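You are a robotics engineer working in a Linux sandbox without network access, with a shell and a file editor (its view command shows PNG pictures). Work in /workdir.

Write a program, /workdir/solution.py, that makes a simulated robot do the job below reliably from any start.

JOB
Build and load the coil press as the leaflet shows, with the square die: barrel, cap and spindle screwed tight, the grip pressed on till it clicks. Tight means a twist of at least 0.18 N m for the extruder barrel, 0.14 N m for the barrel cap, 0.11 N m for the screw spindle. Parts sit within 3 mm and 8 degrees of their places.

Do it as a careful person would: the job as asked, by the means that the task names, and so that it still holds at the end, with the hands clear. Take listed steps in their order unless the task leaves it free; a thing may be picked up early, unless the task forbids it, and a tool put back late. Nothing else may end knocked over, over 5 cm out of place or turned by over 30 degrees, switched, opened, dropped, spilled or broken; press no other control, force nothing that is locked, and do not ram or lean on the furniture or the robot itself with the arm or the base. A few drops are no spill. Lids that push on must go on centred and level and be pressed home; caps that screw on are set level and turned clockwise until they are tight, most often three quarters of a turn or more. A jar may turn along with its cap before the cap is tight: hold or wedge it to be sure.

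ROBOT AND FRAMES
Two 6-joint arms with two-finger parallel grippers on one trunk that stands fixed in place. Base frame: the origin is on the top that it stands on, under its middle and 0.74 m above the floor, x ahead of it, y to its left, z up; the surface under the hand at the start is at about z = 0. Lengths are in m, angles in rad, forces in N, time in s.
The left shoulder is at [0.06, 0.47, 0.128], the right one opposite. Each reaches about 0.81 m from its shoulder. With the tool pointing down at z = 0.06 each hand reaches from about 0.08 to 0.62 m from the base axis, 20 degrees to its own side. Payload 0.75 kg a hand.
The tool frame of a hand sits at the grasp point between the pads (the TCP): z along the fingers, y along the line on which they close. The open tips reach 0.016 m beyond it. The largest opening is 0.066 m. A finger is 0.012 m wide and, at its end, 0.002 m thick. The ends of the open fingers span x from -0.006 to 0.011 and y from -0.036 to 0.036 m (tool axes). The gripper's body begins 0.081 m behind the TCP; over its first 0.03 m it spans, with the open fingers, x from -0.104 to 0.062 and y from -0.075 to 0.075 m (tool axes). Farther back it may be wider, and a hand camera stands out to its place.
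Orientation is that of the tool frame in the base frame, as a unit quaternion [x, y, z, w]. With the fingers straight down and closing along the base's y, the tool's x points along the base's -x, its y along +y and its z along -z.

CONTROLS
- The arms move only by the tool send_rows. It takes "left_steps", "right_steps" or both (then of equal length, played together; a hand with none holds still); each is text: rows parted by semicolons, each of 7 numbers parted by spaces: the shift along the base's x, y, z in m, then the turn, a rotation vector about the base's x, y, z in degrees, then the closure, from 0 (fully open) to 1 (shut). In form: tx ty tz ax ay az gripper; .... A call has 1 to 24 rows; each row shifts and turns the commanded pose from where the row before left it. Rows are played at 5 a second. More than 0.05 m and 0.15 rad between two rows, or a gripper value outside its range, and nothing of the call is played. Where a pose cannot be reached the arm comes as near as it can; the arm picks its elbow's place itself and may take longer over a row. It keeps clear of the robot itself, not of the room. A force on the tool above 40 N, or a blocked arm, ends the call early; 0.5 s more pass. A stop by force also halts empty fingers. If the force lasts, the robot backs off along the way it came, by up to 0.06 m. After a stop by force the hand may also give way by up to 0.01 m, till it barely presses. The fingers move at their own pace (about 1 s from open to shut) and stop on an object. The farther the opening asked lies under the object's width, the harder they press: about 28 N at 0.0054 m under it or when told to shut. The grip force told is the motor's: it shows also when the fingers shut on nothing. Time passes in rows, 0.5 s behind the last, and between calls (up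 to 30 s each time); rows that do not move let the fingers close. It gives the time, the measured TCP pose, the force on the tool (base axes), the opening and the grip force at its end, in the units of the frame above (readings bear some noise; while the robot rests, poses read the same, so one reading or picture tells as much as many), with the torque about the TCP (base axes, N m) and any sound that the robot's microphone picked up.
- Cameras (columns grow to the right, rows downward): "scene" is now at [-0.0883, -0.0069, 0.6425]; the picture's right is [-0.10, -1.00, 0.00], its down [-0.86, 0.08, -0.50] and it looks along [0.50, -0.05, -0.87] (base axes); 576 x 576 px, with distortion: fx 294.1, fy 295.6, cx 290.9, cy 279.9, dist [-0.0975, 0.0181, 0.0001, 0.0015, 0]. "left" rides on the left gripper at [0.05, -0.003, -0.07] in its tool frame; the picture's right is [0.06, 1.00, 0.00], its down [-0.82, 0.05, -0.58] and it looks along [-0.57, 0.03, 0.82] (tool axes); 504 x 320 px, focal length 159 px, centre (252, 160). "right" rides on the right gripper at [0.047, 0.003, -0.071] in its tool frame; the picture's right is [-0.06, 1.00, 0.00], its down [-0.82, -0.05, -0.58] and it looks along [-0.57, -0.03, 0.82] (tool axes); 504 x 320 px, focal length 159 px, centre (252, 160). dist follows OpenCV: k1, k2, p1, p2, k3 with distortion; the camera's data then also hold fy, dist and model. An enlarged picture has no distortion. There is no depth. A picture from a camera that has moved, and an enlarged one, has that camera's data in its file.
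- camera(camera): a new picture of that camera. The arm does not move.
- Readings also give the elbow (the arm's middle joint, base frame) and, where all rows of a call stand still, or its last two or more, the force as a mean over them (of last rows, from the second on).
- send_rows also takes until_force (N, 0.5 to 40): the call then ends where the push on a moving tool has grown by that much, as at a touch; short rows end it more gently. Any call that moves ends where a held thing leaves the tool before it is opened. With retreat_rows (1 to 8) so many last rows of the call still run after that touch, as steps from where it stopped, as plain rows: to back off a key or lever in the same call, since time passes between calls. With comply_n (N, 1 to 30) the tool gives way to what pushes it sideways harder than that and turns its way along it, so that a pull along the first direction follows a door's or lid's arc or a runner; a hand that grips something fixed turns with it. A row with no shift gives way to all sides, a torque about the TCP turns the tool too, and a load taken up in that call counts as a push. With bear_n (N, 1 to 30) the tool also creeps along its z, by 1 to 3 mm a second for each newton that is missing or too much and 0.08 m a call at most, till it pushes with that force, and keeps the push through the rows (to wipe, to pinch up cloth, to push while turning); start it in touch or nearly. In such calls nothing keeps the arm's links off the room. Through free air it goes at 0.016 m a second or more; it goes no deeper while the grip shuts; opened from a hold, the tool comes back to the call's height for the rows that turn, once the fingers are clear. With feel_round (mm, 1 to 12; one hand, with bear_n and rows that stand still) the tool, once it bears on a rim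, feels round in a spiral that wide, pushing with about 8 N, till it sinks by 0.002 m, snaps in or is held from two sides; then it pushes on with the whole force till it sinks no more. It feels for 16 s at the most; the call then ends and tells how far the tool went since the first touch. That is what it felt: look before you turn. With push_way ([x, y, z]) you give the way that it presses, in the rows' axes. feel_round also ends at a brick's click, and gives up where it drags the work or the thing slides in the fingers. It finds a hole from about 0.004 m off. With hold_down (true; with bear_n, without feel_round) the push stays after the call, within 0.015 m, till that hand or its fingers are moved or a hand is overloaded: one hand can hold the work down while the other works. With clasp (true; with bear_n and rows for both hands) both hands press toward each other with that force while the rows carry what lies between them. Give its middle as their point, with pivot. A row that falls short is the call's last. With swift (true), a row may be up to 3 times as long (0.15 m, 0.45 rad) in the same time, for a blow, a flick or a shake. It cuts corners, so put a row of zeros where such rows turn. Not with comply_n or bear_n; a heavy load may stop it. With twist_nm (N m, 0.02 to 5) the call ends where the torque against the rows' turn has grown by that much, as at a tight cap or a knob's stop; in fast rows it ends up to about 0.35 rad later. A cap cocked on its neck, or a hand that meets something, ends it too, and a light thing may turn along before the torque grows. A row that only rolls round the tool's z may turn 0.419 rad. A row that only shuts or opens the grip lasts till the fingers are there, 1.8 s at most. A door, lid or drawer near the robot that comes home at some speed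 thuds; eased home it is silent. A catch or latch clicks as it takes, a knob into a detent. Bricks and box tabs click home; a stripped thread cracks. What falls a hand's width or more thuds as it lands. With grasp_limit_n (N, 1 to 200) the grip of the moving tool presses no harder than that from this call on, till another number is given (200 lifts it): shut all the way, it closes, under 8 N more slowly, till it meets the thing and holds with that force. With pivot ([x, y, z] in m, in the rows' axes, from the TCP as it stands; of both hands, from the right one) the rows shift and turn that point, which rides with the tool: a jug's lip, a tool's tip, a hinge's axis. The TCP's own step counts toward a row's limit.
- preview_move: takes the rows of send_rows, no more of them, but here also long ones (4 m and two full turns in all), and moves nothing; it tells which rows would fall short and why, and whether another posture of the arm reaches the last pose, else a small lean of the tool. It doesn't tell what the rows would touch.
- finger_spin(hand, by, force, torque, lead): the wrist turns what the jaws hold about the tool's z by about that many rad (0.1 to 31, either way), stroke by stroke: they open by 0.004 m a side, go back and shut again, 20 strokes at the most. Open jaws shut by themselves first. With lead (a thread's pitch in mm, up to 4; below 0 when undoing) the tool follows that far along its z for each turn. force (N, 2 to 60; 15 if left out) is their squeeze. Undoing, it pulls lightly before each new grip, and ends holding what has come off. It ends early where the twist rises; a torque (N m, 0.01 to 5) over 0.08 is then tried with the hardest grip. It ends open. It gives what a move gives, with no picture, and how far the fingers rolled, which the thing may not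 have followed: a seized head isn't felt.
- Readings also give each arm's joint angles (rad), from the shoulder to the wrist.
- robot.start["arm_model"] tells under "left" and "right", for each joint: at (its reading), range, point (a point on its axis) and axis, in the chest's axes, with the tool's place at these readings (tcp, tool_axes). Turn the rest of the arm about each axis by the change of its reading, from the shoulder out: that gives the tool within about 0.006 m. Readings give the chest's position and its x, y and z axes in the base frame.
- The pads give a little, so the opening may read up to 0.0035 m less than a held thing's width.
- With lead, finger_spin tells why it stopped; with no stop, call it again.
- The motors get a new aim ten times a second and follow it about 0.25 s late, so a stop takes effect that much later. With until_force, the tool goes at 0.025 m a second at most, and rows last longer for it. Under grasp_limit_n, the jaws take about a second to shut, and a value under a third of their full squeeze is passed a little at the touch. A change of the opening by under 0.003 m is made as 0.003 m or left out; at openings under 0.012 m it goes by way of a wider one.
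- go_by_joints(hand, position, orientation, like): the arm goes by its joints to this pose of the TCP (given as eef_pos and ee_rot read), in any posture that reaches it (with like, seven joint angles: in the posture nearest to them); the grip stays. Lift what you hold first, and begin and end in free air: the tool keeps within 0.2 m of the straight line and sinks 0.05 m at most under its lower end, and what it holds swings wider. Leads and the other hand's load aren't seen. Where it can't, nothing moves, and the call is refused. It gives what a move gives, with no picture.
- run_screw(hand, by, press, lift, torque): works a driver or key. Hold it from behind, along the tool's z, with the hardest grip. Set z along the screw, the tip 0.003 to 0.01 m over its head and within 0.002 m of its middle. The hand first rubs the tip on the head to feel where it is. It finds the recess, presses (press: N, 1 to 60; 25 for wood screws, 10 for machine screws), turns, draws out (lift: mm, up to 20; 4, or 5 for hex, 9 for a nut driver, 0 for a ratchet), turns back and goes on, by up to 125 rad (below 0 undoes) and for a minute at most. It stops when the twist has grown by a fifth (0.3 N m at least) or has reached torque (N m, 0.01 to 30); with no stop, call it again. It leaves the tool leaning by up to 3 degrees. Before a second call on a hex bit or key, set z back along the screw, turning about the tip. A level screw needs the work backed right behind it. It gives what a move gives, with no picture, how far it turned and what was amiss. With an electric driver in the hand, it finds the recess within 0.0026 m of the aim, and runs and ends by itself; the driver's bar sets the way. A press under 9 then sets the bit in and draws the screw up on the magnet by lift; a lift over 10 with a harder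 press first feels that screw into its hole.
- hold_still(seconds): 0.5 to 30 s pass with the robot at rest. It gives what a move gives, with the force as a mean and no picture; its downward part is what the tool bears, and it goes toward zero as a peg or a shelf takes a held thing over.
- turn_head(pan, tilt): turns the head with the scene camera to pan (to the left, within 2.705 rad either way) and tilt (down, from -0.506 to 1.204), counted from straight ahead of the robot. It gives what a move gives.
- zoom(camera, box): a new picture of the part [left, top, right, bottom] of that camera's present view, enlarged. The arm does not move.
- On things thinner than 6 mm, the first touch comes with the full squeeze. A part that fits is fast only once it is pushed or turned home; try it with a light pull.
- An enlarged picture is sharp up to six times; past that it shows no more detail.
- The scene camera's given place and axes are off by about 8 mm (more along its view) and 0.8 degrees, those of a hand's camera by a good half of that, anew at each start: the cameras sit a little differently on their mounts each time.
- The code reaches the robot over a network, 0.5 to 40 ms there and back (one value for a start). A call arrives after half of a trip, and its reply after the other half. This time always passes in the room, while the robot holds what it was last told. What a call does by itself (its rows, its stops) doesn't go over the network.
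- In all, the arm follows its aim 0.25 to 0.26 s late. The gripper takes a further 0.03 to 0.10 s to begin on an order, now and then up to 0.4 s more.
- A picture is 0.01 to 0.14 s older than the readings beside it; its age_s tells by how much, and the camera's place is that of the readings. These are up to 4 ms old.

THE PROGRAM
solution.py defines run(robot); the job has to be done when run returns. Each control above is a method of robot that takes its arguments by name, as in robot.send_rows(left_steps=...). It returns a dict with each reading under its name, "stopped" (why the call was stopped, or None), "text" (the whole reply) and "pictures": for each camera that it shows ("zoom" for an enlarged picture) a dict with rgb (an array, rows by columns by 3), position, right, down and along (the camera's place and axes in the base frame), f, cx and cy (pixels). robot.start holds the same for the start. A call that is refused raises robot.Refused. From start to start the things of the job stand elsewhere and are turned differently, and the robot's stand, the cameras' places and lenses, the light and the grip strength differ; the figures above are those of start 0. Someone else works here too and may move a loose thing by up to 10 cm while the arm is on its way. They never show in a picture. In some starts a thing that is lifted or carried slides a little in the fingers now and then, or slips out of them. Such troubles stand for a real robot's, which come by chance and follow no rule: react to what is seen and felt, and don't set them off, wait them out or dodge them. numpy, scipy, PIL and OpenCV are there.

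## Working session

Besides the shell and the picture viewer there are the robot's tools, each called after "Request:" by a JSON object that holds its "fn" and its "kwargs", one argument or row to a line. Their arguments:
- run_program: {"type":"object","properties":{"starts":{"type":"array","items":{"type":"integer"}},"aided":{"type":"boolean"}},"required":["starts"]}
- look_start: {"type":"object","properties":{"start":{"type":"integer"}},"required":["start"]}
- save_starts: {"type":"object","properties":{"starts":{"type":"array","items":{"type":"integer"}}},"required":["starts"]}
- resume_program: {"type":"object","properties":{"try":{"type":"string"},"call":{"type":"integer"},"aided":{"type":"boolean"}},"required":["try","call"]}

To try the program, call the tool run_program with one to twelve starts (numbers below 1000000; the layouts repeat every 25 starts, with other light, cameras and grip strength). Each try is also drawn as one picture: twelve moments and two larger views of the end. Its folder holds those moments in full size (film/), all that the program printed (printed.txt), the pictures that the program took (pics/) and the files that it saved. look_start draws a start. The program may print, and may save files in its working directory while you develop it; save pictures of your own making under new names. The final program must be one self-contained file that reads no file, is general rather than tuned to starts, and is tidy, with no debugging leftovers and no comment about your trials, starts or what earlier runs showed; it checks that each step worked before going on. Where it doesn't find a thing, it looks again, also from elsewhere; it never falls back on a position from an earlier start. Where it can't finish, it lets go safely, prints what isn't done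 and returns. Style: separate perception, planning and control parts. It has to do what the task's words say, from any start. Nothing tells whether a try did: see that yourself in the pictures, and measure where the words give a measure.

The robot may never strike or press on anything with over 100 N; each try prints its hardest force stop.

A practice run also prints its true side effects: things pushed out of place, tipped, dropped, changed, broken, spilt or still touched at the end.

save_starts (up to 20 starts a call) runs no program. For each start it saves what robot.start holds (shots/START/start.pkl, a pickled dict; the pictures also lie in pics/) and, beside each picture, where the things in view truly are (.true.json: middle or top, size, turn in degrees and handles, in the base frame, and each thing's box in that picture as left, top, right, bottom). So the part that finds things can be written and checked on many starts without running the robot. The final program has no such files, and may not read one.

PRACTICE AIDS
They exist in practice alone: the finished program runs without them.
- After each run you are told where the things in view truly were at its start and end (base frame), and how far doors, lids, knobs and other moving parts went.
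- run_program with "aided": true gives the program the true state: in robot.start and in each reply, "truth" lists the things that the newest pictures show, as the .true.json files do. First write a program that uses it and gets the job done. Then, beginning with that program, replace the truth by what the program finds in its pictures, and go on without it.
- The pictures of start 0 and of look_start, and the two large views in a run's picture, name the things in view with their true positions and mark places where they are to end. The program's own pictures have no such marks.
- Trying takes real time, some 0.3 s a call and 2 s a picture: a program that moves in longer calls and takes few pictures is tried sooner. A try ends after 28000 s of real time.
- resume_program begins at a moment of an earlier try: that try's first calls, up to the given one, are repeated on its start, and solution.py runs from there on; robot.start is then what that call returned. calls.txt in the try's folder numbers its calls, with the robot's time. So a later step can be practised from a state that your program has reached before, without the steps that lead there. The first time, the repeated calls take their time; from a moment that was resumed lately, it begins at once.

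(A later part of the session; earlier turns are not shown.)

```bash
cd /workdir && cat src/p5_job.py
```

```text
# ======================================================================================
# Handling
# ======================================================================================

AREA = (-0.045, -0.6), (0.78, 0.6)   # the part of the table that the arms work on


def in_area(point):
    return bool((point[:2] > AREA[0]).all() and (point[:2] < AREA[1]).all())


def leaning(pose, by, about, count=4):
    """The pose, and the pose tipped to several sides about a point."""
    return [pose] + [pose.turned(rot(by * heading(a)), about) for a in around(count)]


def matched(part, pose, seen):
    """A pose of a round part, moved onto a sighting of it without turning it about its axis."""
    seen = max(ends(part, seen), key=lambda end: end.axis @ pose.axis)
    axis = Z if seen.axis[2] > 0.994 else seen.axis
    middle = part.middle(pose)
    pose = pose.turned(turn_onto(pose.axis, axis), middle).shifted(part.middle(seen) - middle)
    if part is DIE:
        pose = pose @ Pose(rot_z(wrap((pose.inv @ seen).yaw, np.pi / 2)))
    return pose


def distinct(chain, tools, count):
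    """The first few of some tool poses that differ clearly from each other."""
    chosen = []
    for tool in tools:
        if len(chosen) < count and all(
                joint_span(chain.inverse(tool), chain.inverse(other)) > 0.5 for other in chosen):
            chosen.append(tool)
    return chosen


class Workshop:
    """Finds, takes and lays down things with either arm, and keeps track of them."""

    def __init__(self, robot):
        self.link = Link(robot)
        self.world = World()
        self.world.places[MAST] = Pose()
        self.arms = [Arm(self.link, "left"), Arm(self.link, "right")]
        self.scene = None
        self.cloths = None
        self.refuted = []       # parts, each with a point where a hand looked for it in vain
        self.last_seen = {}
        self.laid_down = []     # a part for each time that it was moved to another spot
        self.deeper = 0.0       # correction of a grasp's depth after the fingers have missed

    def planner(self, arm):
        return Planner(self.world, arm)

    def by_nearness(self, point):
        return sorted(self.arms, key=lambda arm: norm(arm.chain.shoulder - point))

    @property
    def builder(self):
        """The arm that reaches the press best."""
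        return self.by_nearness(self.world.places[STAND].p)[0]

    def travel(self, arm, tool):
        for _ in range(3):
            if postures := self.planner(arm).route(arm.chain.inverse(tool)):
                if stopped := arm.travel(postures):
                    raise Trouble(stopped)
                return
            arm.line(self.planner(arm).escape())
        raise Trouble(f"the {arm.hand} arm has no free way")

    def park(self, arm):
        if not arm.parked:
            side = np.sign(arm.chain.shoulder[1])
            self.travel(arm, arm.chain.facing(arm.chain.shoulder + [0.24, 0.12 * side, 0.15]))
            arm.parked = True

    def go(self, arm, tool):
        """Bring the tool to a pose through free air, with the other arm out of the way."""
        self.park(self.arms[arm is self.arms[0]])
        arm.parked = False
        self.travel(arm, tool)

    def set_up(self, pan):
        """Find everything with the head turned so, and tie both arms to what it sees."""
        self.link("turn_head", pan=pan, tilt=1.05)
        self.scene = View(self.link("camera", camera="scene")["pictures"]["scene"])
        self.find_furniture()
        self.survey()
        for arm in self.by_nearness(self.world.places[STAND].p)[::-1]:
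            self.calibrate(arm)

    def photograph(self):
        """Enlarged views of the whole table from the head, with the arms aside."""
        for arm in self.arms:
            self.park(arm)
        xs, ys = (np.linspace(a, b, 2 + int((b - a) / 0.44)) for a, b in zip(*AREA))
        tiles = [np.array([(x, y, 0) for x in xs[i:i + 2] for y in ys[j:j + 2]])
                 for i in range(len(xs) - 1) for j in range(len(ys) - 1)]
        return [take_view(self.link, "scene", self.scene, tile, 0.012) for tile in tiles]

    def find_furniture(self):
        """Find the leaflet and the board, and correct the scene camera's pose by the board."""
        views = self.photograph()
        coarse, fine = overhead(views, *AREA, 0.003), overhead(views, *AREA)
        leaflet = find_leaflet(coarse)
        for table, face in product((coarse, fine), leaflet_faces(leaflet) if leaflet else ()):
            table.hide(face, 3)
        board = find_board(coarse, fine, [*np.mean(AREA, axis=0), 0])
        if board.score < 0.25:
            raise Trouble("the board is not in sight")
        level = Pose().turned(turn_onto(board.pose.axis, Z), self.scene.pose.p)
        level = level.shifted(-level(board.pose.p)[2] * Z)
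        for view in [self.scene, *views]:
            view.pose = level @ view.pose
        self.world.places[BOARD] = level @ board.pose
        if leaflet:
            self.world.places[LEAFLET] = find_leaflet(overhead(views, *AREA, 0.003))

    def survey(self):
        """Find the press, the cloths and all loose parts from the head."""
        world, table = self.world, overhead(self.photograph(), *AREA)
        self.hide_furniture(table)
        stand = find_stand(table, world.press(), world.floor)
        if stand.edges > 0.35 and norm(stand.pose.p - world.places.get(STAND, Pose()).p) > 0.015:
            world.move_press(Pose(rot_z(stand.pose.yaw), [*stand.pose.p[:2], BOARD.height]))
        if STAND not in world.places:
            raise Trouble("the stand is not in sight")
        for part in [STAND, *world.built]:
            table.hide_body(part.shape, world.places[part])
        cloths, corner = find_cloths(table), table.on_level((0, 0), 0)
        world.places.pop(self.cloths, None)
        self.cloths = Part("cloths", None, Heap(cloths[::4, ::4], 4 * table.pixel_size(corner)))
        world.places[self.cloths] = Pose(rot_z(np.pi), corner)
        table.hide_mask(cloths | find_floor(table))
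        loose = [part for part in ORDER + BYSTANDERS if part not in world.built]
        for part, pose in find_parts(table, loose, world.floor, self.refuted).items():
            known = world.places.get(part)
            if not known or norm(part.middle(pose) - part.middle(known)) > 0.015:
                world.places[part] = pose

    def hide_leaflet(self, view):
        if LEAFLET in self.world.places:
            for face in leaflet_faces(self.world.places[LEAFLET]):
                view.hide(face, 6)

    def hide_furniture(self, view):
        self.hide_leaflet(view)
        view.hide([0.056 * heading(a) + back * X for a in around(12) for back in (0, -0.15)])
        for arm in self.arms:
            view.hide([arm.chain.shoulder * [1, 1, 0] + radius * heading(a) + z * Z
                       for a in around(12) for z, radius in ((0, 0.12), (0.2, 0.07))])

    def search(self, part):
        """Look for a lost part: from the head, and then from the hands near where it last was."""
        world = self.world
        self.survey()
        if part in world.places and sum(other is part for other, _ in self.refuted) < 2:
            return
        last = self.last_seen.get(part, world.places[STAND].p)
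        points = [np.array([x, y, 0]) for x in np.arange(0.03, 0.75, 0.17)
                  for y in np.arange(-0.425, 0.43, 0.17)]
        for point in sorted(points, key=lambda point: norm(point - last))[:12]:
            arm = self.by_nearness(point)[0]
            for tool in self.planner(arm).viewpoints(point, (0.2, 0.26))[:1]:
                self.go(arm, tool)
                view = arm.look(point + 0.11 * np.array([X, -X, Y, -Y]))
                self.hide_leaflet(view)
                for other, pose in world.places.items():
                    if other is not part and other in [STAND, *ORDER, *BYSTANDERS]:
                        view.hide_body(other.shape, pose, 1)
                for seen in sorted(scan(view, part, world.floor), key=lambda seen: -seen.score):
                    if seen.sure and in_area(part.middle(seen.pose)):
                        world.places[part] = seen.pose
                        return
        if part not in world.places:
            self.refuted = []
            raise Trouble(f"the {part.name} is nowhere to be seen")

    def sight(self, arm, part, guesses, radius, shape=None, doubt=FREE):
        """Look for a part, or another shape in its frame, near some guessed poses."""
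        colour = None if shape else part.colour
        shape = shape or part.shape
        outline = shape.hull[:32 * len(shape.tubes)]
        view = arm.look(np.vstack([guess(outline) for guess in guesses]), radius + 0.005,
                        arm.part is not part)
        seen = locate(view, shape, colour, guesses, radius, doubt)
        if part is DIE and arm.part is not DIE:     # only its hole tells it from the empty boss
            seen.all_round *= min(judge(view, SQUARE_HOLE, None, seen.pose).edges / 0.65, 1)
        return seen

    def calibrate(self, arm):
        """Find the arm's joint zero errors by the stand, or else by another upright part."""
        for part in (STAND, CAP, RING, DIE, PISTON):
            pose = self.world.places.get(part)
            if pose and pose.axis[2] > 0.99:
                choices = self.planner(arm).viewpoints(pose.at(part.height), (0.08, 0.13, 0.2))
                if len(choices) >= 20 and self.calibrate_by(arm, part, choices):
                    return
        raise Trouble(f"the {arm.hand} hand's views do not agree with each other")

    def calibrate_by(self, arm, part, choices):
        """Look at a landmark from very different postures; returns whether the views agree."""
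        pose, top = self.world.places[part], Pose(p=0.9 * part.height * Z)
        height = self.world.floor(pose.p) + (RAILS[part].height if part in RAILS else 0) + top.p[2]
        place = surveyed = self.scene.on_level(self.scene.project(pose(top.p)), height)
        taken, sightings, misfit = [], [], np.inf
        while len(taken) < 12 and len(sightings) < 7:
            tool = choices[0] if not taken else max(choices, key=lambda tool: min(
                joint_span(arm.chain.inverse(tool), q) for q in taken) - arm.chain.strain(tool)
                - 5 * norm(tool.p - place))
            choices.remove(tool)
            taken.append(arm.chain.inverse(tool))
            self.go(arm, tool)
            if len(taken) == 1:
                arm.cast += colour_cast(arm.look(), self.world.places[BOARD])
            doubt = (0.07, 0.035, 0.02)[min(len(sightings), 2)]
            guess = Pose(rot_z(pose.yaw), place - top.p)
            seen = self.sight(arm, part, leaning(guess, 1.5 * doubt, place), doubt)
            if seen.edges > 0.55 and seen.colour > 0.3:
                sightings.append((arm.q - arm.offsets, arm.pose.inv @ seen.pose @ top))
                arm.offsets, place, misfit = fit_offsets(arm.chain, sightings, surveyed)
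        agree = len(sightings) >= 4 and misfit < 2 and norm(surveyed - place) < 0.04
        if agree:
            arm.rebase(surveyed - place)
        else:
            arm.offsets = np.zeros(6)
        return agree

    def find(self, arm, part):
        """Look at a loose part and its neighbours from close by, from elsewhere if need be."""
        places = self.world.places
        middle = part.middle(places[part])
        self.last_seen.setdefault(part, middle)
        arm.open()
        for tool in distinct(arm.chain, self.planner(arm).viewpoints(middle), 2):
            self.go(arm, tool)
            guesses = attitudes(part, middle, 24 if part.stands else 72)
            for doubt in (RESTING, FREE)[part.stands:]:
                if (seen := self.sight(arm, part, guesses, 0.03, doubt=doubt)).sure:
                    break
            if seen.sure and in_area(part.middle(seen.pose)):
                pose = max(ends(part, seen.pose), key=lambda end: end.axis[2])
                if part.stands and 0.5 < pose.axis[2] < 0.994:      # a tilt shows poorly from above
                    guess = pose.turned(turn_onto(pose.axis, Z), part.middle(pose))
                    upright = self.sight(arm, part, [guess], 0.005, doubt=UPRIGHT)
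                    leeway = 0.1 if seen.edges > 0.65 else 0.2
                    if upright.edges > seen.edges - (leeway if self.world.may_lean(part, pose) else 0.3):
                        pose = upright.pose
                places[part] = self.world.rested(part, matched(part, pose, pose), arm.eye, 0.002)
                self.last_seen[part] = part.middle(places[part])
                for other in self.world.neighbours(part):
                    seen = self.sight(arm, other, [places[other]], 0.012)
                    if seen.sure:
                        places[other] = self.world.rested(other, seen.pose, arm.eye, 0.002)
                return
            self.world.mishaps.append(tool)
        del places[part]
        self.refuted.append((part, middle))
        raise Trouble(f"the {part.name} is not where it was seen")

    def pick(self, arm, part, carry):
        """Take a part up; returns false if from right above it turns out to lie differently."""
        world, tool = self.world, carry.source @ carry.grasp
        arm.open(carry.opening)
        self.go(arm, tool.shifted(HOVER * Z))
        world.mishaps.append(tool)      # until the part is in the fingers
        seen = self.sight(arm, part, [carry.source], 0.01, part.shape)
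        agrees = norm(part.middle(seen.pose) - part.middle(carry.source)) < 0.005
        if not (seen.sure or agrees and seen.edges > 0.4):
            del world.places[part]
            raise Trouble(f"the {part.name} does not lie as it was seen")
        source = matched(part, carry.source, seen.pose)
        if unit(arm.eye - part.middle(source))[2] > 0.7:    # from above, its height shows poorly
            source = world.rested(part, source, arm.eye, 0.006)
        world.places[part] = source
        if angle_between(source.axis, carry.source.axis) > 0.25:
            return False
        tool = (source @ carry.grasp).shifted(-self.deeper * Z)
        arm.line(tool.shifted(0.003 * Z))
        arm.settle(tool, aside=0.0015, height=0.001 if part is RING else 0.0015, tilt=0.03)
        if norm(arm.pose(PINCH) - tool(PINCH)) > 0.008:
            self.let_go(arm, part)
            raise Trouble(f"the fingers did not get down to the {part.name}")
        arm.shut(part.squeeze)
        if not -0.004 < arm.opening - part.width < max(0.1 * part.width, 0.002):
            with_rail = part in RAILS and arm.opening > part.width
            self.deeper = wrap(self.deeper + (-0.0015 if with_rail else 0.0015), 0.0075)
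            self.let_go(arm, part)
            raise Trouble(f"the fingers missed the {part.name}")
        self.deeper, world.mishaps = 0.0, []
        arm.part, arm.held = part, arm.pose.inv @ source
        del self.world.places[part]
        self.refuted = [pair for pair in self.refuted if pair[0] is not part]
        if part in RAILS:
            self.world.places.setdefault(RAILS[part], Pose(self.world.places[BOARD].R, source.at(-0.008)))
        arm.line(tool.shifted(HOVER * Z))
        self.check_load(arm)
        return True

    def check_load(self, arm):
        """Measure how the part sits in the fingers now: it may have slid or slipped out."""
        part, pose = arm.part, arm.load
        self.last_seen[part] = pose.p
        if arm.opening < part.width - 0.0045 and part is not SPINDLE or arm.opening < 0.002:
            arm.open()
            raise Trouble(f"the {part.name} slipped out of the fingers")
        seen = self.sight(arm, part, [pose], 0.004, part.shape)
        if seen.edges < (0.5 if part is SPINDLE else 0.6):
            pivoted = [pose.turned(rot(angle * arm.pose.R[:, 1]), arm.pose(PINCH))
                       for angle in np.arange(-0.75, 0.76, 0.15)]
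            other = self.sight(arm, part, pivoted, 0.015, part.shape)
            seen = other if other.score > seen.score + 0.06 else seen
        if seen.edges > 0.45:
            arm.held = arm.pose.inv @ seen.pose @ Pose(rot_z(
                0 if part is DIE else (seen.pose.inv @ pose).yaw))

    def let_go(self, arm, part):
        """Open the fingers and draw the hand up, clear of the part."""
        arm.open(approach_width(part, 0.014))
        arm.line(arm.pose.shifted(0.035 * Z - 0.01 * arm.pose.axis))

    def lay_down(self, arm, carry):
        part, tool = arm.part, carry.target @ carry.grasp
        self.go(arm, tool.shifted(HOVER * Z))
        self.check_load(arm)
        if self.planner(arm).has_room(part, (level := arm.carrying(carry.target, tool)).shifted(0.004 * Z)):
            tool = level
        above = (tool @ arm.held)(part.shape.hull)[:, 2].min() - self.world.floor(carry.target.p)
        arm.line(tool.shifted((0.006 - above) * Z))
        arm.line(tool.shifted((-0.002 - above) * Z), 0.002)
        self.world.places[part] = arm.load
        self.laid_down.append(part)
        self.let_go(arm, part)

    def put_aside(self, arm):
        """Lay what an arm holds on the board: ready for a new grasp, or else just as it is held."""
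        carry = ferrying(self.world, arm.part, arm, self.builder)
        if carry.cost == np.inf:
            carry = self.planner(arm).unloading()
        self.lay_down(arm, carry)

    def choose(self, arm, part, easy):
        """The best way for an arm to carry a loose part, and whether that leads to the press."""
        direct = self.planner(arm).delivery(part, self.world.places[part])
        if direct.cost > easy:
            staged = ferrying(self.world, part, arm, self.builder, direct.cost + 0.5)
            if staged.cost < np.inf:
                return staged, False
        return direct, True

    def take(self, part, easy):
        """Take a loose part in a grasp that brings it to the press, or lay it where that can be done.

        A way to the press that costs no more than easy is taken at once.
        """
        source = self.world.places[part]
        costs = {arm: self.planner(arm).delivery(part, source).cost for arm in self.arms}
        arms = [arm for arm in self.by_nearness(source.p)
                if self.planner(arm).viewpoints(part.middle(source))]
        for arm in sorted(arms, key=lambda arm: min(costs[arm], easy)):
            self.find(arm, part)
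            for _ in range(2):
                carry, direct = self.choose(arm, part, easy)
                if carry.cost == np.inf:
                    break
                if self.pick(arm, part, carry):
                    return None if direct else self.lay_down(arm, carry)
        self.cloths.shape.give += 0.008
        if not arms:
            self.refuted.append((part, part.middle(self.world.places.pop(part))))
        raise Trouble(f"no hand can take the {part.name} as it lies")

    def fetch(self, part):
        """Returns the arm that then holds the part, ready for the press."""
        for moves in range(5):
            for arm in self.arms:
                if arm.part is part:
                    return arm
            if self.laid_down.count(part) >= 8:
                break
            if part not in self.world.places:
                self.search(part)
            self.take(part, 2.1 + 0.6 * moves ** 2)
        raise Trouble(f"no grasp of the {part.name} reaches the press")
```

```bash
cd /workdir && cat src/p6_build.py src/p4_control.py
```

```text
# ======================================================================================
# The job
# ======================================================================================

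TRIMS = np.array([(0, 0), (2, 0), (-2, 0), (0, 1.3), (0, -1.3)]) / 1000    # ahead and aside


class Job:
    """Builds the press on its stand, one part after the other."""

    def __init__(self, shop):
        self.shop, self.world = shop, shop.world
        self.surveyor = None    # the arm that measured the press last

    @property
    def stand(self):
        return self.world.places[STAND]

    def build(self):
        for part in ORDER:
            self.install(part)
            self.world.built.append(part)
            self.world.move_press(self.stand)
            print(f"The {part.name} is in place.")

    def install(self, part):
        """Bring a part to its seat, taking up the work again wherever a trouble has left it."""
        on_press = False
        for _ in range(15):
            try:
                pose = None
                if not on_press:
                    pose = self.deliver(self.shop.fetch(part), part)
                    on_press = True
                if self.complete(part, pose):
                    return
                on_press = False
            except Trouble as trouble:
                print(f"Trouble: {trouble}.")
                on_press = on_press or self.recover(part)
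        raise Trouble(f"the {part.name} could not be built in")

    def recover(self, part):
        """After a trouble on the way; returns whether the part may have come down on the press."""
        for arm in self.shop.arms:
            try:
                if arm.part:
                    self.shop.check_load(arm)
            except Trouble as trouble:
                print(f"Trouble: {trouble}.")
        lost = part not in self.world.places and not any(arm.part for arm in self.shop.arms)
        return lost and norm((self.shop.last_seen.get(part, Z) - self.stand.p)[:2]) < 0.04

    def measure_press(self, arm, level, radius):
        """Correct the press's place at a level over its foot; returns whether it was seen."""
        seen = self.shop.sight(arm, STAND, [self.stand], radius, self.world.press(), STANDING)
        if seen.edges > 0.45:
            self.world.move_press(Pose(self.stand.R, seen.pose.at(level) - level * Z))
            self.surveyor = arm
        return seen.edges > 0.45

    def find_press(self, arm, tool, level):
        """Measure the press afresh from near a tool pose, past what the hand holds."""
        vantages = self.shop.planner(arm).vantages(tool, self.world.press(), self.stand,
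                                                   self.stand.at(level - 0.012)[2])
        for radius, vantage in zip((0.012, 0.03), vantages[::3]):
            self.shop.go(arm, vantage)
            if self.measure_press(arm, level, radius):
                return
        self.shop.put_aside(arm)
        self.shop.survey()
        raise Trouble("the press was not where it had stood")

    def inspect(self, arm, part, guesses, radius, doubt=CLOSE):
        """A sighting of a part on the press, its pose given in the stand's frame."""
        height = self.stand.inv(guesses[0].p)[2]
        below = [(other.shape, other.seat - height) for other in [STAND, *self.world.built]]
        seen = self.shop.sight(arm, part, guesses, radius, stacked([(part.shape, 0)], below), doubt)
        pose = max(ends(part, seen.pose), key=lambda end: end.axis[2])
        return replace(seen, pose=self.stand.inv @ pose)

    def line_up(self, arm, part):
        """Hold the part just over the press; returns the tool pose at which it enters."""
        planner = self.shop.planner(arm)
        way = arm.held.inv
        cost, target = planner.setting(part, way, planner.entries(part, way))
        if cost == np.inf:
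            self.shop.put_aside(arm)
            raise Trouble(f"the {part.name} sat awry in the fingers")
        self.find_press(arm, target @ way, part.entry)
        target = Pose(target.R, self.stand.at(part.entry))
        self.shop.go(arm, (target @ way).shifted(0.02 * Z))
        self.shop.check_load(arm)
        return arm.carrying(target, target @ way)

    def hook_on(self, arm, level, trim):
        """Hang the ring's far side over the boss, draw it taut, then lower the held side.

        It is drawn by the waist alone, which gives most and leaves the hand's height as it is.
        """
        foot, bore, waist = level(arm.held.p), 2 * RING.shape.tubes[0, 2], arm.chain.shoulder
        swept = np.cross(Z, foot - waist)
        sense = np.sign(swept @ (level(PINCH) - foot))
        ahead = sense * unit(swept)
        aside, far = np.cross(Z, ahead), foot - bore / 2 * ahead
        hook = level.inv(far)

        def ring(tip, pull, depth):
            return level.turned(rot(tip * aside), far).shifted(
                (pull + trim[1]) * ahead + 0.6 * trim[0] * aside - depth * Z)

        arm.line(ring(RING.tip, -0.0035, -0.006), 0.006)
        arm.settle(ring(RING.tip, -0.0035, -0.002), hook, 0.0008, 0.002, 0.03, tries=5)
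        arm.settle(ring(RING.tip, -0.0035, 0.004), hook, 0.001, 0.0012, 0.04, tries=5)
        arm.line(arm.pose.turned(rot_z(sense * 0.0085 / norm(swept)), waist), 0.002, force=0 * Z)
        for share, pull in ((0.5, 0.004), (1, 0.003)):
            depth = max(far[2] - arm.pose(hook)[2], 0.0035)
            tip = RING.tip + share * (-min((depth + 0.0005) / bore, 0.13) - RING.tip)
            arm.line(ring(tip, pull, min(depth, 0.005)), 0.003, force=0 * Z)
        sunk = far[2] + 0.0015 - arm.pose(TIPS)[:, 2].min()
        if sunk > 0:        # the inner finger must not be wedged beside the boss as it opens
            arm.settle(arm.pose.shifted((sunk + 0.0005) * Z), PINCH, 0.001, 0.0008, 0.04, tries=3)

    def lead_in(self, arm, part, level, trim):
        """Dip the part's low edge in, slide it on until that touches, then set it level.

        Returns the angle by which it was then turned into its thread.
        """
        turn = self.shop.planner(arm).first_turn(part, level)[1] if part.thread else 0
        foot, ahead = level(arm.held.p), heading(bearing(level))
        if arm.chain.strain(level.turned(rot(part.tip * np.cross(Z, ahead)), foot)) == np.inf:
            ahead = -ahead
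        aside = np.cross(Z, ahead)
        shift, slide = trim[0] * ahead + trim[1] * aside, 0.0025 * abs(np.sign(part.tip)) * ahead
        tilted = level.turned(rot(part.tip * aside), foot).shifted(shift)
        over, push = tilted.shifted(0.01 * Z - slide), -2.5 * Z
        arm.line(over, 0.006)
        arm.settle(over, arm.held.p, 0.0008, 0.003, 0.03, tries=6)
        arm.line(tilted.shifted(-slide), 0.002, force=push)
        arm.line(tilted.shifted(-0.001 * Z + slide), 0.001, force=push)
        down = level.shifted(shift + 0.4 * slide - part.sink * Z)
        arm.line(down, 0.003, force=push / 2)
        if part.thread:
            arm.swing(down.shifted(-0.4 * slide), self.stand.p, -turn, force=push / 2)
        return turn

    def deliver(self, arm, part):
        """Bring the held part into the press and let go; returns its pose in the stand's frame."""
        for trim in TRIMS:
            level, turn = self.line_up(arm, part), 0
            if part is RING:
                self.hook_on(arm, level, trim)
            else:
                turn = self.lead_in(arm, part, level, trim)
            seen = self.inspect(arm, part, [arm.load], 0.004)
            pose = seen.pose if seen.edges > 0.5 else self.stand.inv @ arm.load
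            if is_hooked(pose) if part is RING else has_entered(part, pose):
                if part is GRIP and not arm.bear_down():
                    break
                self.world.places[part] = self.stand @ pose
                self.shop.let_go(arm, part)
                return pose
            print(f"The {part.name} stayed on the rim.")
            if turn:
                arm.swing(arm.pose, self.stand.p, turn, force=Z)
            arm.line(arm.pose.shifted(0.025 * Z), 0.005)
            self.shop.check_load(arm)
        arm.line(arm.pose.shifted(0.03 * Z), 0.005)
        self.shop.put_aside(arm)
        raise Trouble(f"the {part.name} would not go in")

    def complete(self, part, delivered):
        """Tighten and check a part that was left on the press; false if it has to be taken anew.

        delivered is its pose when it was let go, if it was let go on purpose.
        """
        arm, pose = self.shop.builder, delivered
        arm.open()
        if not (delivered and part.thread and arm is self.surveyor):
            pose = self.examine(arm, part, 0.4 if delivered and part is not RING else 0.55)
        if pose and part.thread and has_entered(part, pose):
            pose = self.screw(arm, part, pose.p[2])
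        if pose and is_seated(part, pose) and (delivered or part is not GRIP):
            return True
        print(f"The {part.name} is not in its seat.")
        self.world.places.pop(part, None)
        if pose:
            self.world.places[part] = self.stand @ pose
        return False

    def examine(self, arm, part, enough):
        """The pose of a part in or on the press in the stand's frame, or None if it is not there.

        A sighting at its seat that scores enough ends the search; any other has to be clearer.
        """
        planner, middle = self.shop.planner(arm), self.stand.at(part.seat + part.height / 2)
        if part in CHARGE:
            tools = planner.overviews(self.stand.at(part.entry))
        else:
            tools = planner.viewpoints(middle, (0.06, 0.1), 0.7 * (part is DIE))
        heights = np.arange(part.seat, part.entry, 0.004) if part.thread or part is RING else [part.seat]
        doubtful = Sighting(None)
        for tool in distinct(arm.chain, tools, 2):
            self.shop.go(arm, tool)
            if arm is not self.surveyor:
                self.measure_press(arm, part.entry, 0.012)
            within = self.inspect(arm, part, [Pose(self.stand.R, self.stand.at(height))
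                                              for height in heights], 0.003,
                                  SNUG if part in CHARGE else CLOSE)
            if within.score > enough and (part.thread or is_seated(part, within.pose)):
                return within.pose
            above = self.stand.at(part.entry + part.height / 3)
            upon = self.inspect(arm, part, attitudes(part, above), 0.03, FREE)
            seen = max(within, upon, key=lambda seen: seen.score)
            if seen.score > 0.6:
                return seen.pose
            if seen.score > doubtful.score and (seen.score > 0.45 if seen is within else seen.sure):
                doubtful = seen
        return doubtful.pose

    def screw(self, arm, part, height):
        """Screw a part tight, or else out again if it sticks; returns its pose on the stand."""
        self.world.places[part] = Pose(p=self.stand.at(height))
        lean, first, angle = self.shop.planner(arm).stroke(part, self.world.places[part])
        way = grasp(part, first, lean)
        self.shop.go(arm, way.shifted(self.stand.at(height + part.height - part.hold + 0.02)))
        arm.line(way.shifted(self.stand.at(height)))
        pose, tight = self.tighten(arm, part, way, angle, self.gauge(arm, part, height))
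        if not tight:
            print(f"The {part.name} sticks in its thread and is turned out again.")
            top, lead = part.entry - 0.005, part.thread.rise * angle
            for height in np.arange(pose.p[2], top + part.thread.pitch, lead):
                start = grasp(part, first - angle, lean).shifted(self.stand.at(min(height, top)))
                self.stroke(arm, part, start, -angle, 3)
            pose = self.gauge(arm, part, top)
        self.shop.let_go(arm, part)
        return pose

    def tighten(self, arm, part, way, angle, pose):
        """Turn a part down stroke by stroke; returns its pose on the stand and whether it is tight."""
        lead, stalls = part.thread.rise * angle, 0
        for _ in range(20):
            height, stops = pose.p[2], []
            count = max(1 + int(0.001 / lead), min(int((height - part.seat) / lead), 4))
            while len(stops) < count and sum(stops[-2:]) < 2:
                start = way.shifted(self.stand.at(max(height - len(stops) * lead, part.seat)))
                stops.append(self.stroke(arm, part, start, angle, stalls))
            pose = self.gauge(arm, part, max(height - count * lead, part.seat))
            stalls = stalls + 1 if height - pose.p[2] < 0.4 * len(stops) * lead else 0
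            if is_seated(part, pose) and (sum(stops[-2:]) == 2 or stalls + any(stops) > 1):
                print(f"The {part.name} is down and turns no more",
                      f"under a twist of {part.thread.sought:.2f} N m." if any(stops) else
                      "before the fingers slip.")
                return pose, True
            if stalls == 3:
                break
        return pose, False

    def stroke(self, arm, part, start, angle, vigour):
        """Grip, turn clockwise, open and swing back; returns whether a rising twist ended the turn."""
        axis, thread = self.stand.p, part.thread
        arm.settle(start, aside=0.002, height=0.0025, tilt=0.05, tries=3)
        arm.shut(thread.squeeze * 1.15 ** vigour)
        options = {"force": -(3 + vigour) * Z, "twist_nm": thread.sought} if angle > 0 else {"force": Z}
        stopped = arm.swing(start, axis, -angle, thread.rise * angle, **options)
        done = wrap(bearing(start) - bearing(arm.pose))
        arm.open(approach_width(part, 0.014))
        arm.swing(start.turned(rot_z(-done), axis).shifted(-thread.rise * done * Z), axis, done)
        return "torque grew" in (stopped or "")

    def gauge(self, arm, part, height):
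        """Measure a screwed part between the open fingers, and keep the press's place up to date."""
        seen = self.inspect(arm, part, [Pose(p=self.stand.at(height + more))
                                        for more in (0, 0.002, -0.002)], 0.004)
        if seen.edges < 0.4:
            self.shop.let_go(arm, part)
            raise Trouble(f"the {part.name} is out of sight")
        drift = 0.6 * seen.pose.at(part.hold) * [1, 1, 0]
        self.world.move_press(self.stand @ Pose(p=drift))
        self.world.places[part] = Pose(p=self.stand.at(seen.pose.p[2]))
        return seen.pose.shifted(-drift)


def has_entered(part, pose):
    """Whether a part's whole foot, posed in the stand's frame, is past the rim that takes it."""
    radius = 0.005 if part in (SPINDLE, GRIP) else part.shape.bounds[1][0]
    highest = pose.p[2] + 0.5 * radius * np.sin(angle_between(pose.axis, Z))
    if part is DIE and abs(wrap(pose.yaw, np.pi / 2)) > np.radians(5):
        return False
    if part is DIE and norm(pose.p[:2]) < 0.001:    # centred, it drops in once it is let go
        highest -= 0.0015
    depth = 0.006 if part in CHARGE else {DIE: 0.0005, SPINDLE: 0.0045}.get(part, 0.0015)
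    return highest < part.entry - depth and norm(pose.p[:2]) < (0.018 if part is SPINDLE else 0.008)


def is_hooked(pose):
    """Whether the held ring, posed in the stand's frame, hangs round the boss with its far side."""
    lowest = pose.p[2] - 0.023 * np.sin(angle_between(pose.axis, Z))
    return lowest < RING.entry - 0.001 and norm(pose.p[:2]) < 0.003


def is_seated(part, pose):
    """Whether a pose in the stand's frame is the part's place; the barrel pushes the ring home."""
    if part is RING:
        return pose.p[2] + 0.022 * np.sin(angle_between(pose.axis, Z)) < part.entry - 0.0015
    if part in (RED_PLUG, WHITE_PLUG):
        return pose.p[2] < part.entry - part.height
    square = part is not DIE or abs(wrap(pose.yaw, np.pi / 2)) < np.radians(8)
    return (square and abs(pose.p[2] - part.seat) < {DIE: 0.0017, GRIP: 0.01}.get(part, 0.0035)
            and norm(pose.p[:2]) < (0.01 if part is GRIP else 0.005) and angle_between(pose.axis, Z) < np.radians(6))


def retreat(shop):
    """Put down whatever is still held and take both hands out of the way."""
    for step, arm in product((shop.put_aside, shop.park), shop.arms):
        try:
            if arm.part or step == shop.park:
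                step(arm)
        except Trouble as trouble:
            print(f"Trouble: {trouble}.")


def run(robot):
    shop = Workshop(robot)
    try:
        for pan in (0, 0.15, -0.15):
            try:
                shop.set_up(pan)
                break
            except Trouble as trouble:
                print(f"Trouble: {trouble}.")
        else:
            raise Trouble("the work place could not be made out")
        Job(shop).build()
        print("The coil press is built and loaded.")
    except Trouble as trouble:
        missing = ", ".join(part.name for part in ORDER if part not in shop.world.built)
        print(f"Stopped: {trouble}. Not built in: {missing}.")
    retreat(shop)


# ======================================================================================
# Control
# ======================================================================================

FULL_OPENING = 0.066
STIFFNESS = np.array([43, 140, 200, 78, 37, 10.4])      # of the joints, N m per rad


class Link:
    """Passes calls to the robot and keeps the newest readings."""

    def __init__(self, robot):
        self.robot, self.now = robot, robot.start

    def __call__(self, control, **arguments):
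        try:
            reply = getattr(self.robot, control)(**arguments)
        except self.robot.Refused as refusal:
            raise Trouble(f"the robot refused: {refusal}") from refusal
        if "left_eef_pos" in reply:
            self.now = reply
        return reply


class Arm:
    """One arm with its camera. Its poses are corrected for the joints' zero errors."""

    def __init__(self, link, hand):
        self.link, self.hand = link, hand
        self.chain = Chain(link.now, hand)
        self.offsets = np.zeros(6)      # true joint angles minus their readings
        self.shift = np.zeros(3)        # from the frame of its readings to the working frame
        self.slack = np.zeros(6)        # where each command stands in its dead band
        self.closure = 0.0
        self.parked = False
        self.lens = link.now["pictures"][hand]
        given = self.read_pose.inv @ camera_pose(self.lens)
        self.mount = find_mount(View(self.lens, given), self.opening)
        self.cast = np.zeros(2)         # of its camera's colours
        self.part, self.held = None, None       # what it holds, and where in the tool frame

    def read(self, name):
        return self.link.now[f"{self.hand}_{name}"]

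    @property
    def read_pose(self):
        return Pose(Rotation.from_quat(self.read("ee_rot")).as_matrix(), self.read("eef_pos"))

    @property
    def q(self):
        return self.chain.inverse(self.read_pose.shifted(self.shift)) + self.offsets

    @property
    def pose(self):
        return self.chain.forward(self.q)

    @property
    def eye(self):
        return self.pose(self.mount.p)

    @property
    def opening(self):
        return self.read("opening")

    @property
    def load(self):
        """The pose of what it holds."""
        return self.pose @ self.held

    def rebase(self, shift):
        self.shift = self.shift + shift
        self.chain.shoulder = self.chain.shoulder + shift

    def spheres(self):
        load = self.held(self.part.shape.hull) if self.part else ()
        return hand_spheres(self.opening, load)

    def carrying(self, target, tool):
        """The tool pose nearest to a given one that puts the load's foot and axis on a target."""
        load = tool @ self.held
        R = turn_onto(load.axis, target.axis)
        if self.part is DIE:
            R = rot_z(wrap(target.yaw - Pose(R @ load.R).yaw, np.pi / 2)) @ R
        return tool.turned(R, load.p).shifted(target.p - load.p)

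    def send(self, steps, **options):
        """Play rows of shift and turn; returns why they were stopped, if they were."""
        for first in range(0, len(steps), 24):
            rows = [" ".join(f"{v:.6f}" for v in (*step[:3], *np.degrees(step[3:]), self.closure))
                    for step in steps[first:first + 24]]
            reply = self.link("send_rows", **{f"{self.hand}_steps": ";".join(rows)}, **options)
            if reply["stopped"]:
                self.relax()
                return reply["stopped"]
        return None

    def relax(self):
        """Note that the robot has put the command onto the measured pose."""
        droop, play = self.chain.dead_band(self.q)
        self.slack = np.clip(-droop, -play, play)

    def follow(self, path, force=None, rest=1, **options):
        """Go through joint postures, one a row, taking up the dead bands on the way.

        With a force, the tool is taken to be in touch, and bears on the work that hard.
        """
        start = last = self.q
        droop, play = self.chain.dead_band(start)
        aims, side = [start + droop + self.slack], np.clip(self.slack / play, -1, 1)
        for q in path:
            droop, play = self.chain.dead_band(q)
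            moving = np.abs(q - last) > 0.25 * np.sqrt(play * 0.002)
            side, last = np.where(moving, np.sign(q - last), side), np.where(moving, q, last)
            bend = 0 if force is None else force @ self.chain.jacobian(q, PINCH)[:3] / STIFFNESS
            aims.append(last + droop + side * play + bend)
        poses = [self.chain.forward(aim - self.offsets) for aim in aims]
        steps = []
        for a, b in zip(poses, poses[1:]):
            step = np.r_[b.p - a.p, rotvec(b.R @ a.R.T)]
            count = 1 + int(max(norm(step[:3]) / 0.048, norm(step[3:]) / 0.145))
            steps += [step / count] * count
        stopped = self.send(steps + [np.zeros(6)] * rest, **options)
        if not stopped:
            self.slack = aims[-1] - droop - self.q
        if not stopped and force is None:
            moved = (np.abs(self.q - start) > 0.004) & (np.abs(side) == 1)
            self.slack = np.where(moved, side * play, np.clip(self.slack, -play, play))
        return stopped

    def line(self, goal, step=0.012, **options):
        """Go straight to a pose, by about step a row."""
        start = self.pose
        span = max(norm(goal.p - start.p), 0.15 * norm(rotvec(goal.R @ start.R.T)))
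        count = 1 + int(span / step)
        path = [self.chain.inverse(start.toward(goal, (i + 1) / count)) for i in range(count)]
        return self.follow(path, **options)

    def swing(self, start, centre, angle, sink=0.0, **options):
        """Turn from a pose about the vertical through a point, sinking by so much."""
        shares = np.linspace(0, 1, 2 + int(abs(angle) / 0.125))[1:]
        poses = [start.turned(rot_z(s * angle), centre).shifted(-s * sink * Z) for s in shares]
        return self.follow([self.chain.inverse(pose) for pose in poses], **options)

    def settle(self, goal, point=PINCH, aside=0.0005, height=0.0015, tilt=0.02, tries=8):
        """Correct until a point of the tool frame is in its place within these tolerances.

        Joints that would have to cross their dead band first are spared where others will do.
        """
        weights, stalled = 1 / np.array([aside, aside, height, tilt, tilt, tilt]), []
        for _ in range(tries):
            q, pose, play = self.q, self.pose, self.chain.dead_band(self.q)[1]
            miss = weights * np.r_[goal(point) - pose(point), rotvec(goal.R @ pose.R.T)]
            slopes = weights[:, None] * self.chain.jacobian(q, point)

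            def correction(free):
                used = slopes * free
                damping = np.diag(0.02 * (slopes ** 2).sum(0))
                step = np.linalg.solve(used.T @ used + damping, used.T @ miss)
                doubt = 0.12 * (np.abs(np.sign(step) * play - self.slack) + np.abs(step) + play / 4)
                return norm(np.r_[slopes @ step - miss, (slopes * doubt * free).ravel()]), step

            _, step = min(map(correction, product((0, 1), repeat=6)), key=lambda c: c[0])
            if norm(miss) < 1 or not step.any() or self.follow([q + step]):
                break
            if norm(slopes @ (self.q - q)) > 0.25 * norm(slopes @ step):
                stalled = []
            elif np.abs(sum(stalled := [*stalled, step])).max() > 0.012:    # something is in the way
                self.slack = self.slack + sum(stalled)
                break

    def travel(self, postures):
        """Go by the joints through some postures, easing in and out."""
        corners = np.array([self.q, *postures])
        marks = np.r_[0, np.cumsum([joint_span(a, b) + 1e-9 for a, b in zip(corners, corners[1:])])]
        share = np.linspace(0, 1, 3 + int(marks[-1] / 0.08))[1:]
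        along = marks[-1] * (share - 0.12 * np.sin(2 * np.pi * share))
        return self.follow(np.column_stack([np.interp(along, marks, q) for q in corners.T]))

    def open(self, width=FULL_OPENING):
        gripping = self.closure == 1
        self.closure = float(np.clip(1 - width / FULL_OPENING, 0, 1))
        self.send([np.zeros(6)])
        if gripping:
            self.relax()
        self.part = self.held = None

    def shut(self, squeeze):
        self.closure = 1.0
        self.send([np.zeros(6)], grasp_limit_n=squeeze)

    def bear_down(self):
        """Press straight down ever harder, then ease off; returns whether something clicked."""
        goal = self.pose.shifted(-0.002 * Z)
        for force in (10, 18, 24, 29, 34):
            stopped = self.line(goal, force=-force * Z, rest=3)
            clicked = any(sound in self.link.now["text"] for sound in ("snap", "click"))
            if clicked or stopped:
                break
        self.line(self.pose, force=0 * Z)
        return clicked

    def outlook(self, tool):
        """The geometry of the hand's whole view at a tool pose."""
        return View(self.lens, tool @ self.mount)

    def mask(self, view, tool, load=True):
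        """Hide the fingers in a view, and what they hold."""
        for side in (1, -1):
            view.hide(tool(finger_points(self.opening, side)), 2)
        if load and self.part:
            view.hide_body(self.part.shape, tool @ self.held)
        return view

    def look(self, points=None, margin=0.0, load=True):
        """A new view from the hand, enlarged on some points."""
        view = take_view(self.link, self.hand, self.outlook(self.pose), points, margin)
        view.chroma[..., :2] -= self.cast
        return self.mask(view, self.pose, load)


def take_view(link, camera, whole, points, margin):
    """A new picture of a camera whose whole view is given, enlarged to show some points."""
    share, centre = 1.0, whole.size / 2
    if points is not None:
        pixels = whole.project(points)
        extent = np.ptp(pixels, axis=0) + 2 * margin / max(whole.pixel_size(points.mean(0)), 1e-4)
        share = np.clip((extent / whole.size).max(), 1 / 5.5, 1)
        centre = (pixels.min(0) + pixels.max(0)) / 2
    half = whole.size * share / 2
    centre = np.clip(centre, half, whole.size - half)
    box = [float(v) for v in (*(centre - half), *(centre + half))]
    return View(link("zoom", camera=camera, box=box)["pictures"]["zoom"], whole.pose)
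```

```bash
cd /workdir && cat src/dw.py; cat tr.sh mk.sh cr.py ed.py src/off.py; ls runs/060_start309 runs/060_start339 runs/060_start358
```

```text
"""Practice wrapper round prog: traces to a file, crops, checkpoints."""
from dv import *
import prog, copyreg, traceback, builtins
S=type('S',(),dict(n=0,crops=0,shop=None,truth={},wall={},t=0.,t0=time.time(),f=None,log=[]))
def say(*a):
    if S.f is None: S.f=open('trace.txt','a',buffering=1)
    builtins.print('#%d t%.0f'%(S.n,S.t),*a,file=S.f)
def pr(*a):
    say('>>',*a); builtins.print('#%d'%S.n,*a)
prog.print=pr
def tdict(r):
    t=r.get('truth')
    if t is None: return {}
    return {x['name']:x for x in (t['things'] if isinstance(t,dict) else t)}
_call=Link.__call__
def call(s,control,**k):
    w=time.time()
    try: r=_call(s,control,**k)
    finally: S.n+=1
    S.wall[control]=S.wall.get(control,np.zeros(3))+[1,time.time()-w,sum(v.count(';')+1 for a,v in k.items() if 'steps' in a)]
    S.t=r.get('t',S.t); S.truth.update(tdict(r)); S.fresh=tdict(r)
    S.log.append((control,k,{a:b for a,b in r.items() if a not in('pictures','truth')}))
    if r.get('stopped'): say('STOP',r['stopped'][:110])
    if control=='send_rows':
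        h=[l for l in r['text'].split('\n') if 'heard' in l or 'short' in l]
        if h: say('TEXT',h)
    return r
Link.__call__=call
STATIC={**{p.name:p for p in vars(prog).values() if isinstance(p,Part)},**{'rails '+k.name:p for k,p in RAILS.items()}}
def getpart(n): return STATIC[n]
def mkpart(d): return Part(**d)
def redpart(p):
    for k,v in STATIC.items():
        if v is p: return getpart,(k,)
    return mkpart,(dict(vars(p)),)
copyreg.pickle(Part,redpart)
def save(w,tag):
    r=w.link.robot; w.link.robot=None; w.calls=S.n
    pickle.dump(w,open('ck_%s.pkl'%tag,'wb')); w.link.robot=r; say('checkpoint',tag,'call',S.n)
def fix(w):
    h=w.cloths.shape; h.bounds[1][2]=.065; h.give=getattr(h,'give',.004); w.laid_down=getattr(w,"laid_down",[]); w.world.mishaps=getattr(w.world,"mishaps",[]); [setattr(a,"cast",getattr(a,"cast",np.zeros(2))) for a in w.arms]
def load(robot,path):
    w=pickle.load(open(path,'rb')); w.link.robot=robot; S.n=w.calls; S.shop=w; fix(w); return w
def trace(cls,name,f,before=None):
    o=getattr(cls,name)
    def g(s,*a,**k):
        if before: before(s,*a,**k)
        t=time.process_time(); r=o(s,*a,**k)
        if f: f(s,r,time.process_time()-t,*a,**k)
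        return r
    setattr(cls,name,g)
def mm(p): return '[%s]'%' '.join('%.1f'%(1000*v) for v in p)
def pp(P): return mm(P.p)+'(%.2f %.2f %.2f)'%tuple(P.axis)
def tr(name):
    t=getattr(S,'fresh',{}).get(name)
    if not t: return ''
    s=S.truth.get('extruder stand'); 
    rel=np.array(t['centre'])-[*s['centre'][:2],s['foot_top_z'][0]] if s and 'foot_top_z' in s else np.array(t['centre'])
    return 'TRUE mid-stand %s y%.0f t%.0f'%(mm(rel),t['yaw'],t['tilt'])
def keep(im,txt):
    os.makedirs('c',exist_ok=True)
    if im.shape[1]<504: im=cv2.copyMakeBorder(im,0,0,0,504-im.shape[1],0)
    cv2.putText(im,'%d #%d %s'%(S.crops,S.n,txt),(3,13),0,0.45,(0,255,255),1,cv2.LINE_AA); cv2.imwrite('c/%03d.jpg'%S.crops,im); S.crops+=1
_look=Arm.look
def look(s,*a,**k):
    S.view=_look(s,*a,**k); return S.view
Arm.look=look
def on_sight(s,r,t,arm,part,guesses,radius,shape=None,doubt=None):
    v=S.view; shape=shape or part.shape
    os.makedirs('v',exist_ok=True)
    pickle.dump(dict(jpg=cv2.imencode('.png',v.rgb)[1],f=v.f,centre=v.centre,pose=v.pose,free=np.packbits(v.free),part=part,guesses=guesses,radius=radius,shape=shape,doubt=doubt,result=r),open('v/%03d.pkl'%S.crops,'wb'))
    st=s.world.places[STAND]
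    say(' c%d'%S.crops,arm.hand[0],part.name[-12:],pp(r.pose),'e%.2f c%.2f s%.2f'%(r.edges,r.colour,r.score),'d',mm(part.middle(r.pose)-part.middle(guesses[0])),'%.1fs'%t,
        *(('mid-stand',mm(part.middle(r.pose)-st.p),tr(part.name)) if tr(part.name) else ()))
    keep(draw(v,shape,r.pose,k=320/v.rgb.shape[0]),'%s e%.2f c%.2f s%.2f'%(part.name,r.edges,r.colour,r.score))
trace(Workshop,'sight',on_sight)
def on_survey(s,r,t):
    for p,P in s.world.places.items():
        if p.name not in('cloths','camera mast','rails'): say('  place',p.name,pp(P),'yaw %.0f'%np.degrees(P.yaw))
    say('survey %.1fs'%t); v=S.table; im=v.rgb[:,:,::-1].copy(); im[v.free==0]=im[v.free==0]*.7
    for p,P in s.world.places.items():
        if p in ORDER+BYSTANDERS+[STAND,BOARD]: draw(v,p.shape,P,im,1)
    cv2.imwrite('survey%d.jpg'%S.n,im)
trace(Workshop,'survey',on_survey)
_over=prog.overhead
def over(*a,**k):
    S.table=_over(*a,**k); return S.table
prog.overhead=over
trace(Workshop,'calibrate',lambda s,r,t,arm: say('calibrated',arm.hand,np.degrees(arm.offsets),mm(arm.shift)))
trace(Workshop,'pick',lambda s,r,t,arm,part,c: say('picked held',pp(arm.held),'op',arm.opening) if r else say('lies otherwise'),
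      lambda s,arm,part,c: say('PICK',arm.hand[0],part.name,'cost %.1f lean %.0f tool'%(c.cost,np.degrees(np.arcsin(-c.grasp.R[2,0]))),np.round((c.source@c.grasp).axis,2),'->',pp(c.target)))
trace(Workshop,'check_load',lambda s,r,t,arm: say('held',pp(arm.held),'op',arm.opening))
trace(Workshop,'lay_down',None,lambda s,arm,c: say('LAY',arm.hand[0],arm.part.name,pp(c.target)))
trace(Workshop,'search',None,lambda s,part: say('SEARCH',part.name))
trace(Workshop,'set_up',lambda s,r,t,pan: save(s,'setup'))
trace(Arm,'shut',lambda s,r,t,n: say('shut',n,'op %.1f F %.0f'%(s.opening*1000,s.read('finger_force'))) if not S.quiet else 0)
S.quiet=False
def on_follow(s,r,t,path,*a,**k):
    if S.lead and s.part:
        st=S.shop.world.places[STAND]; say('    foot',mm(s.load.p-st.p),'aim',mm((s.chain.forward(path[-1])@s.held).p-st.p),'tilt %.2f'%angle_between(s.load.axis,Z),'F',np.round(s.read('wrist_force')).astype(int))
S.lead=False
trace(Arm,'follow',on_follow)
def on_lead(s,r,t,arm,part,level,trim): say('led in',r,mm(arm.load.p-s.stand.p),'tilt %.2f'%angle_between(arm.load.axis,Z),'F',np.round(arm.read('wrist_force')),'op %.1f'%(arm.opening*1000))
trace(Job,'lead_in',on_lead,lambda s,arm,part,level,trim: say('LEAD',arm.hand[0],part.name,'lean %.0f'%np.degrees(angle_between(level.axis,-Z)),'stretch %.2f'%arm.chain.stretch(level),mm(trim)))
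trace(Job,'lead_in',lambda *a: setattr(S,'lead',False),lambda *a: setattr(S,'lead',True))
trace(Job,'hook_on',lambda s,r,t,arm,level,trim: on_lead(s,r,t,arm,RING,level,trim),lambda s,arm,level,trim: say('HOOK',arm.hand[0],'lean %.0f'%np.degrees(angle_between(level.axis,-Z)),'ahead',np.round(unit((level(PINCH)-level(arm.held.p))*[1,1,0]),2),mm(trim)))
trace(Job,'hook_on',lambda *a: setattr(S,'lead',False),lambda *a: setattr(S,'lead',True))
trace(Workshop,'calibrate_by',lambda s,r,t,arm,part,ch: say('by',part.name,r))
trace(Job,'inspect',lambda s,r,t,arm,part,*a,**k: say('  on press',pp(r.pose),'yaw %.0f'%np.degrees(r.pose.yaw)))
def b_stroke(*a): S.quiet=True
def on_stroke(s,r,t,arm,part,start,angle,vig):
    S.quiet=False; L=S.log[-3][2]
    say('stroke %.0f deg v%d Mz %.2f'%(np.degrees(angle),vig,L[arm.hand+'_moment'][2]),'op %.1f F%.0f'%(L[arm.hand+'_opening']*1000,L[arm.hand+'_finger_force']),'TWIST' if r else '')
trace(Job,'stroke',on_stroke,b_stroke)
trace(Arm,'bear_down',lambda s,r,t: setattr(S,'lead',False),lambda s: setattr(S,'lead',True))
trace(Job,'install',None,lambda s,part: (save(s.shop,str(ORDER.index(part))),say('=====',part.name,'wall %.0f'%(time.time()-S.t0))))
trace(Planner,'delivery',lambda s,r,t,part,src: say('  delivery',s.arm.hand[0],'cost %.1f %.1fs'%(r.cost,t)) if not S.quiet else 0)
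_f=prog.ferrying
def ferry2(*a):
    t=time.process_time(); S.quiet=True; r=_f(*a); S.quiet=False; say('  ferry',a[2].hand,'%.1f s cost %.1f'%(time.process_time()-t,r.cost)); return r
prog.ferrying=ferry2
trace(Workshop,'__init__',lambda s,r,t,robot: setattr(S,'shop',s))
def guarded(f):
    try: f()
    except Exception:
        say(traceback.format_exc()); builtins.print(traceback.format_exc()[-900:])
    finally:
        say('end wall %.0f cpu %.0f'%(time.time()-S.t0,time.process_time()),S.wall); pickle.dump(({},S.log),open('log.pkl','wb'))
def full(robot): guarded(lambda: prog.run(robot))
def resume(robot,path,upto=9):
    def go():
        w=load(robot,path); keep_all=list(ORDER); job=Job(w)
        try:
            for part in ORDER[len(w.world.built):upto]:
                job.install(part); w.world.built.append(part); w.world.move_press(job.stand); pr('The',part.name,'is in place.')
        except Trouble as e: pr('Stopped',e)
        save(w,'end')
        if upto==9: retreat(w)
    guarded(go)
#!/bin/bash
# tr.sh RUNPREFIX from to [grep -v pattern]
d=$(ls -d /workdir/runs/$1* | head -1)
awk -F'[# ]' -v a=$2 -v b=$3 '$2>=a && $2<=b' $d/trace.txt | grep -v -E "${4:-zzzz}" | sed -E 's/ t[0-9]+ / /; s/ [0-9.]+s mid-stand/ m/; s/TRUE mid-stand/T/; s/-0\.00/0/g; s/0\.00/0/g; s/1\.00/1/g' | cut -c1-175
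#!/bin/bash
# mk.sh            -> dev wrapper for a full run;  mk.sh RUN TAG [upto] -> resume wrapper
cd /workdir; python build.py
if [ -z "$1" ]; then
printf "import sys; sys.path.insert(0,'/workdir/src')\nimport dw\ndef run(robot): dw.full(robot)\n" > solution.py
else
d=$(ls -d /workdir/runs/$1* | head -1)
printf "import sys; sys.path.insert(0,'/workdir/src')\nimport dw\ndef run(robot): dw.resume(robot,'$d/ck_$2.pkl',${3:-9})\n" > solution.py
basename $d; grep "checkpoint $2 " $d/trace.txt
fi
import sys,glob,cv2,numpy as np
d=sorted(glob.glob('/workdir/runs/%s'%(sys.argv[1] if '_' in sys.argv[1] else '%03d_*'%int(sys.argv[1]))))[0]
F=sorted(glob.glob(d+'/c/*.jpg')); idx=[]
for a in sys.argv[2:]:
    idx+=list(range(len(F)))[slice(*[int(x) if x else None for x in a.split(':')])] if ':' in a else [int(a)]
ims=[cv2.imread(F[i]) for i in idx]; nc=3 if len(ims)<=9 else 4
if nc==4: ims=[cv2.resize(i,None,fx=.75,fy=.75,interpolation=cv2.INTER_AREA) for i in ims]
ims+=[ims[0]*0]*(-len(ims)%nc); cv2.imwrite('/workdir/view/a.png',np.vstack([np.hstack(ims[j:j+nc]) for j in range(0,len(ims),nc)])); print(len(F))
def sub(f,a,b):
    f='/workdir/src/'+f; s=open(f).read(); assert s.count(a)==1,(f,s.count(a),a); open(f,'w').write(s.replace(a,b))
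def between(f,a,b,new):
    p='/workdir/src/'+f; s=open(p).read(); assert s.count(a)==1,(f,a,s.count(a)); i=s.index(a); j=s.index(b,i); open(p,'w').write(s[:i]+new+s[j:])
"""Offline replay of saved views."""
from dw import *
def rundir(p): return sorted(glob.glob('/workdir/runs/%s*'%p))[0]
def getview(run,i):
    d=pickle.load(open(rundir(run)+'/v/%03d.pkl'%i,'rb')); rgb=cv2.imdecode(d['jpg'],1)
    v=View(dict(rgb=rgb,f=d['f'],cx=d['centre'][0]+.5,cy=d['centre'][1]+.5),d['pose']); v.free=np.unpackbits(d['free'])[:v.free.size].reshape(v.free.shape)
    return v,d
def picview(f):
    j=json.load(open(f[:-4]+'.json')); j['rgb']=cv2.imread(f)[:,:,::-1].copy(); return j
runs/060_start309:
c
calls.txt
ck_0.pkl
ck_1.pkl
ck_2.pkl
ck_3.pkl
ck_4.pkl
ck_setup.pkl
film
film.png
log.pkl
pics
printed.txt
solution.py
survey18.jpg
survey265.jpg
survey283.jpg
survey298.jpg
survey317.jpg
survey334.jpg
survey351.jpg
survey369.jpg
survey387.jpg
trace.txt
v

runs/060_start339:
c
calls.txt
ck_0.pkl
ck_1.pkl
ck_2.pkl
ck_setup.pkl
film
film.png
log.pkl
pics
printed.txt
solution.py
survey138.jpg
survey17.jpg
trace.txt
v

runs/060_start358:
c
calls.txt
film
film.png
log.pkl
pics
printed.txt
solution.py
survey18.jpg
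survey57.jpg
survey96.jpg
trace.txt
v
```

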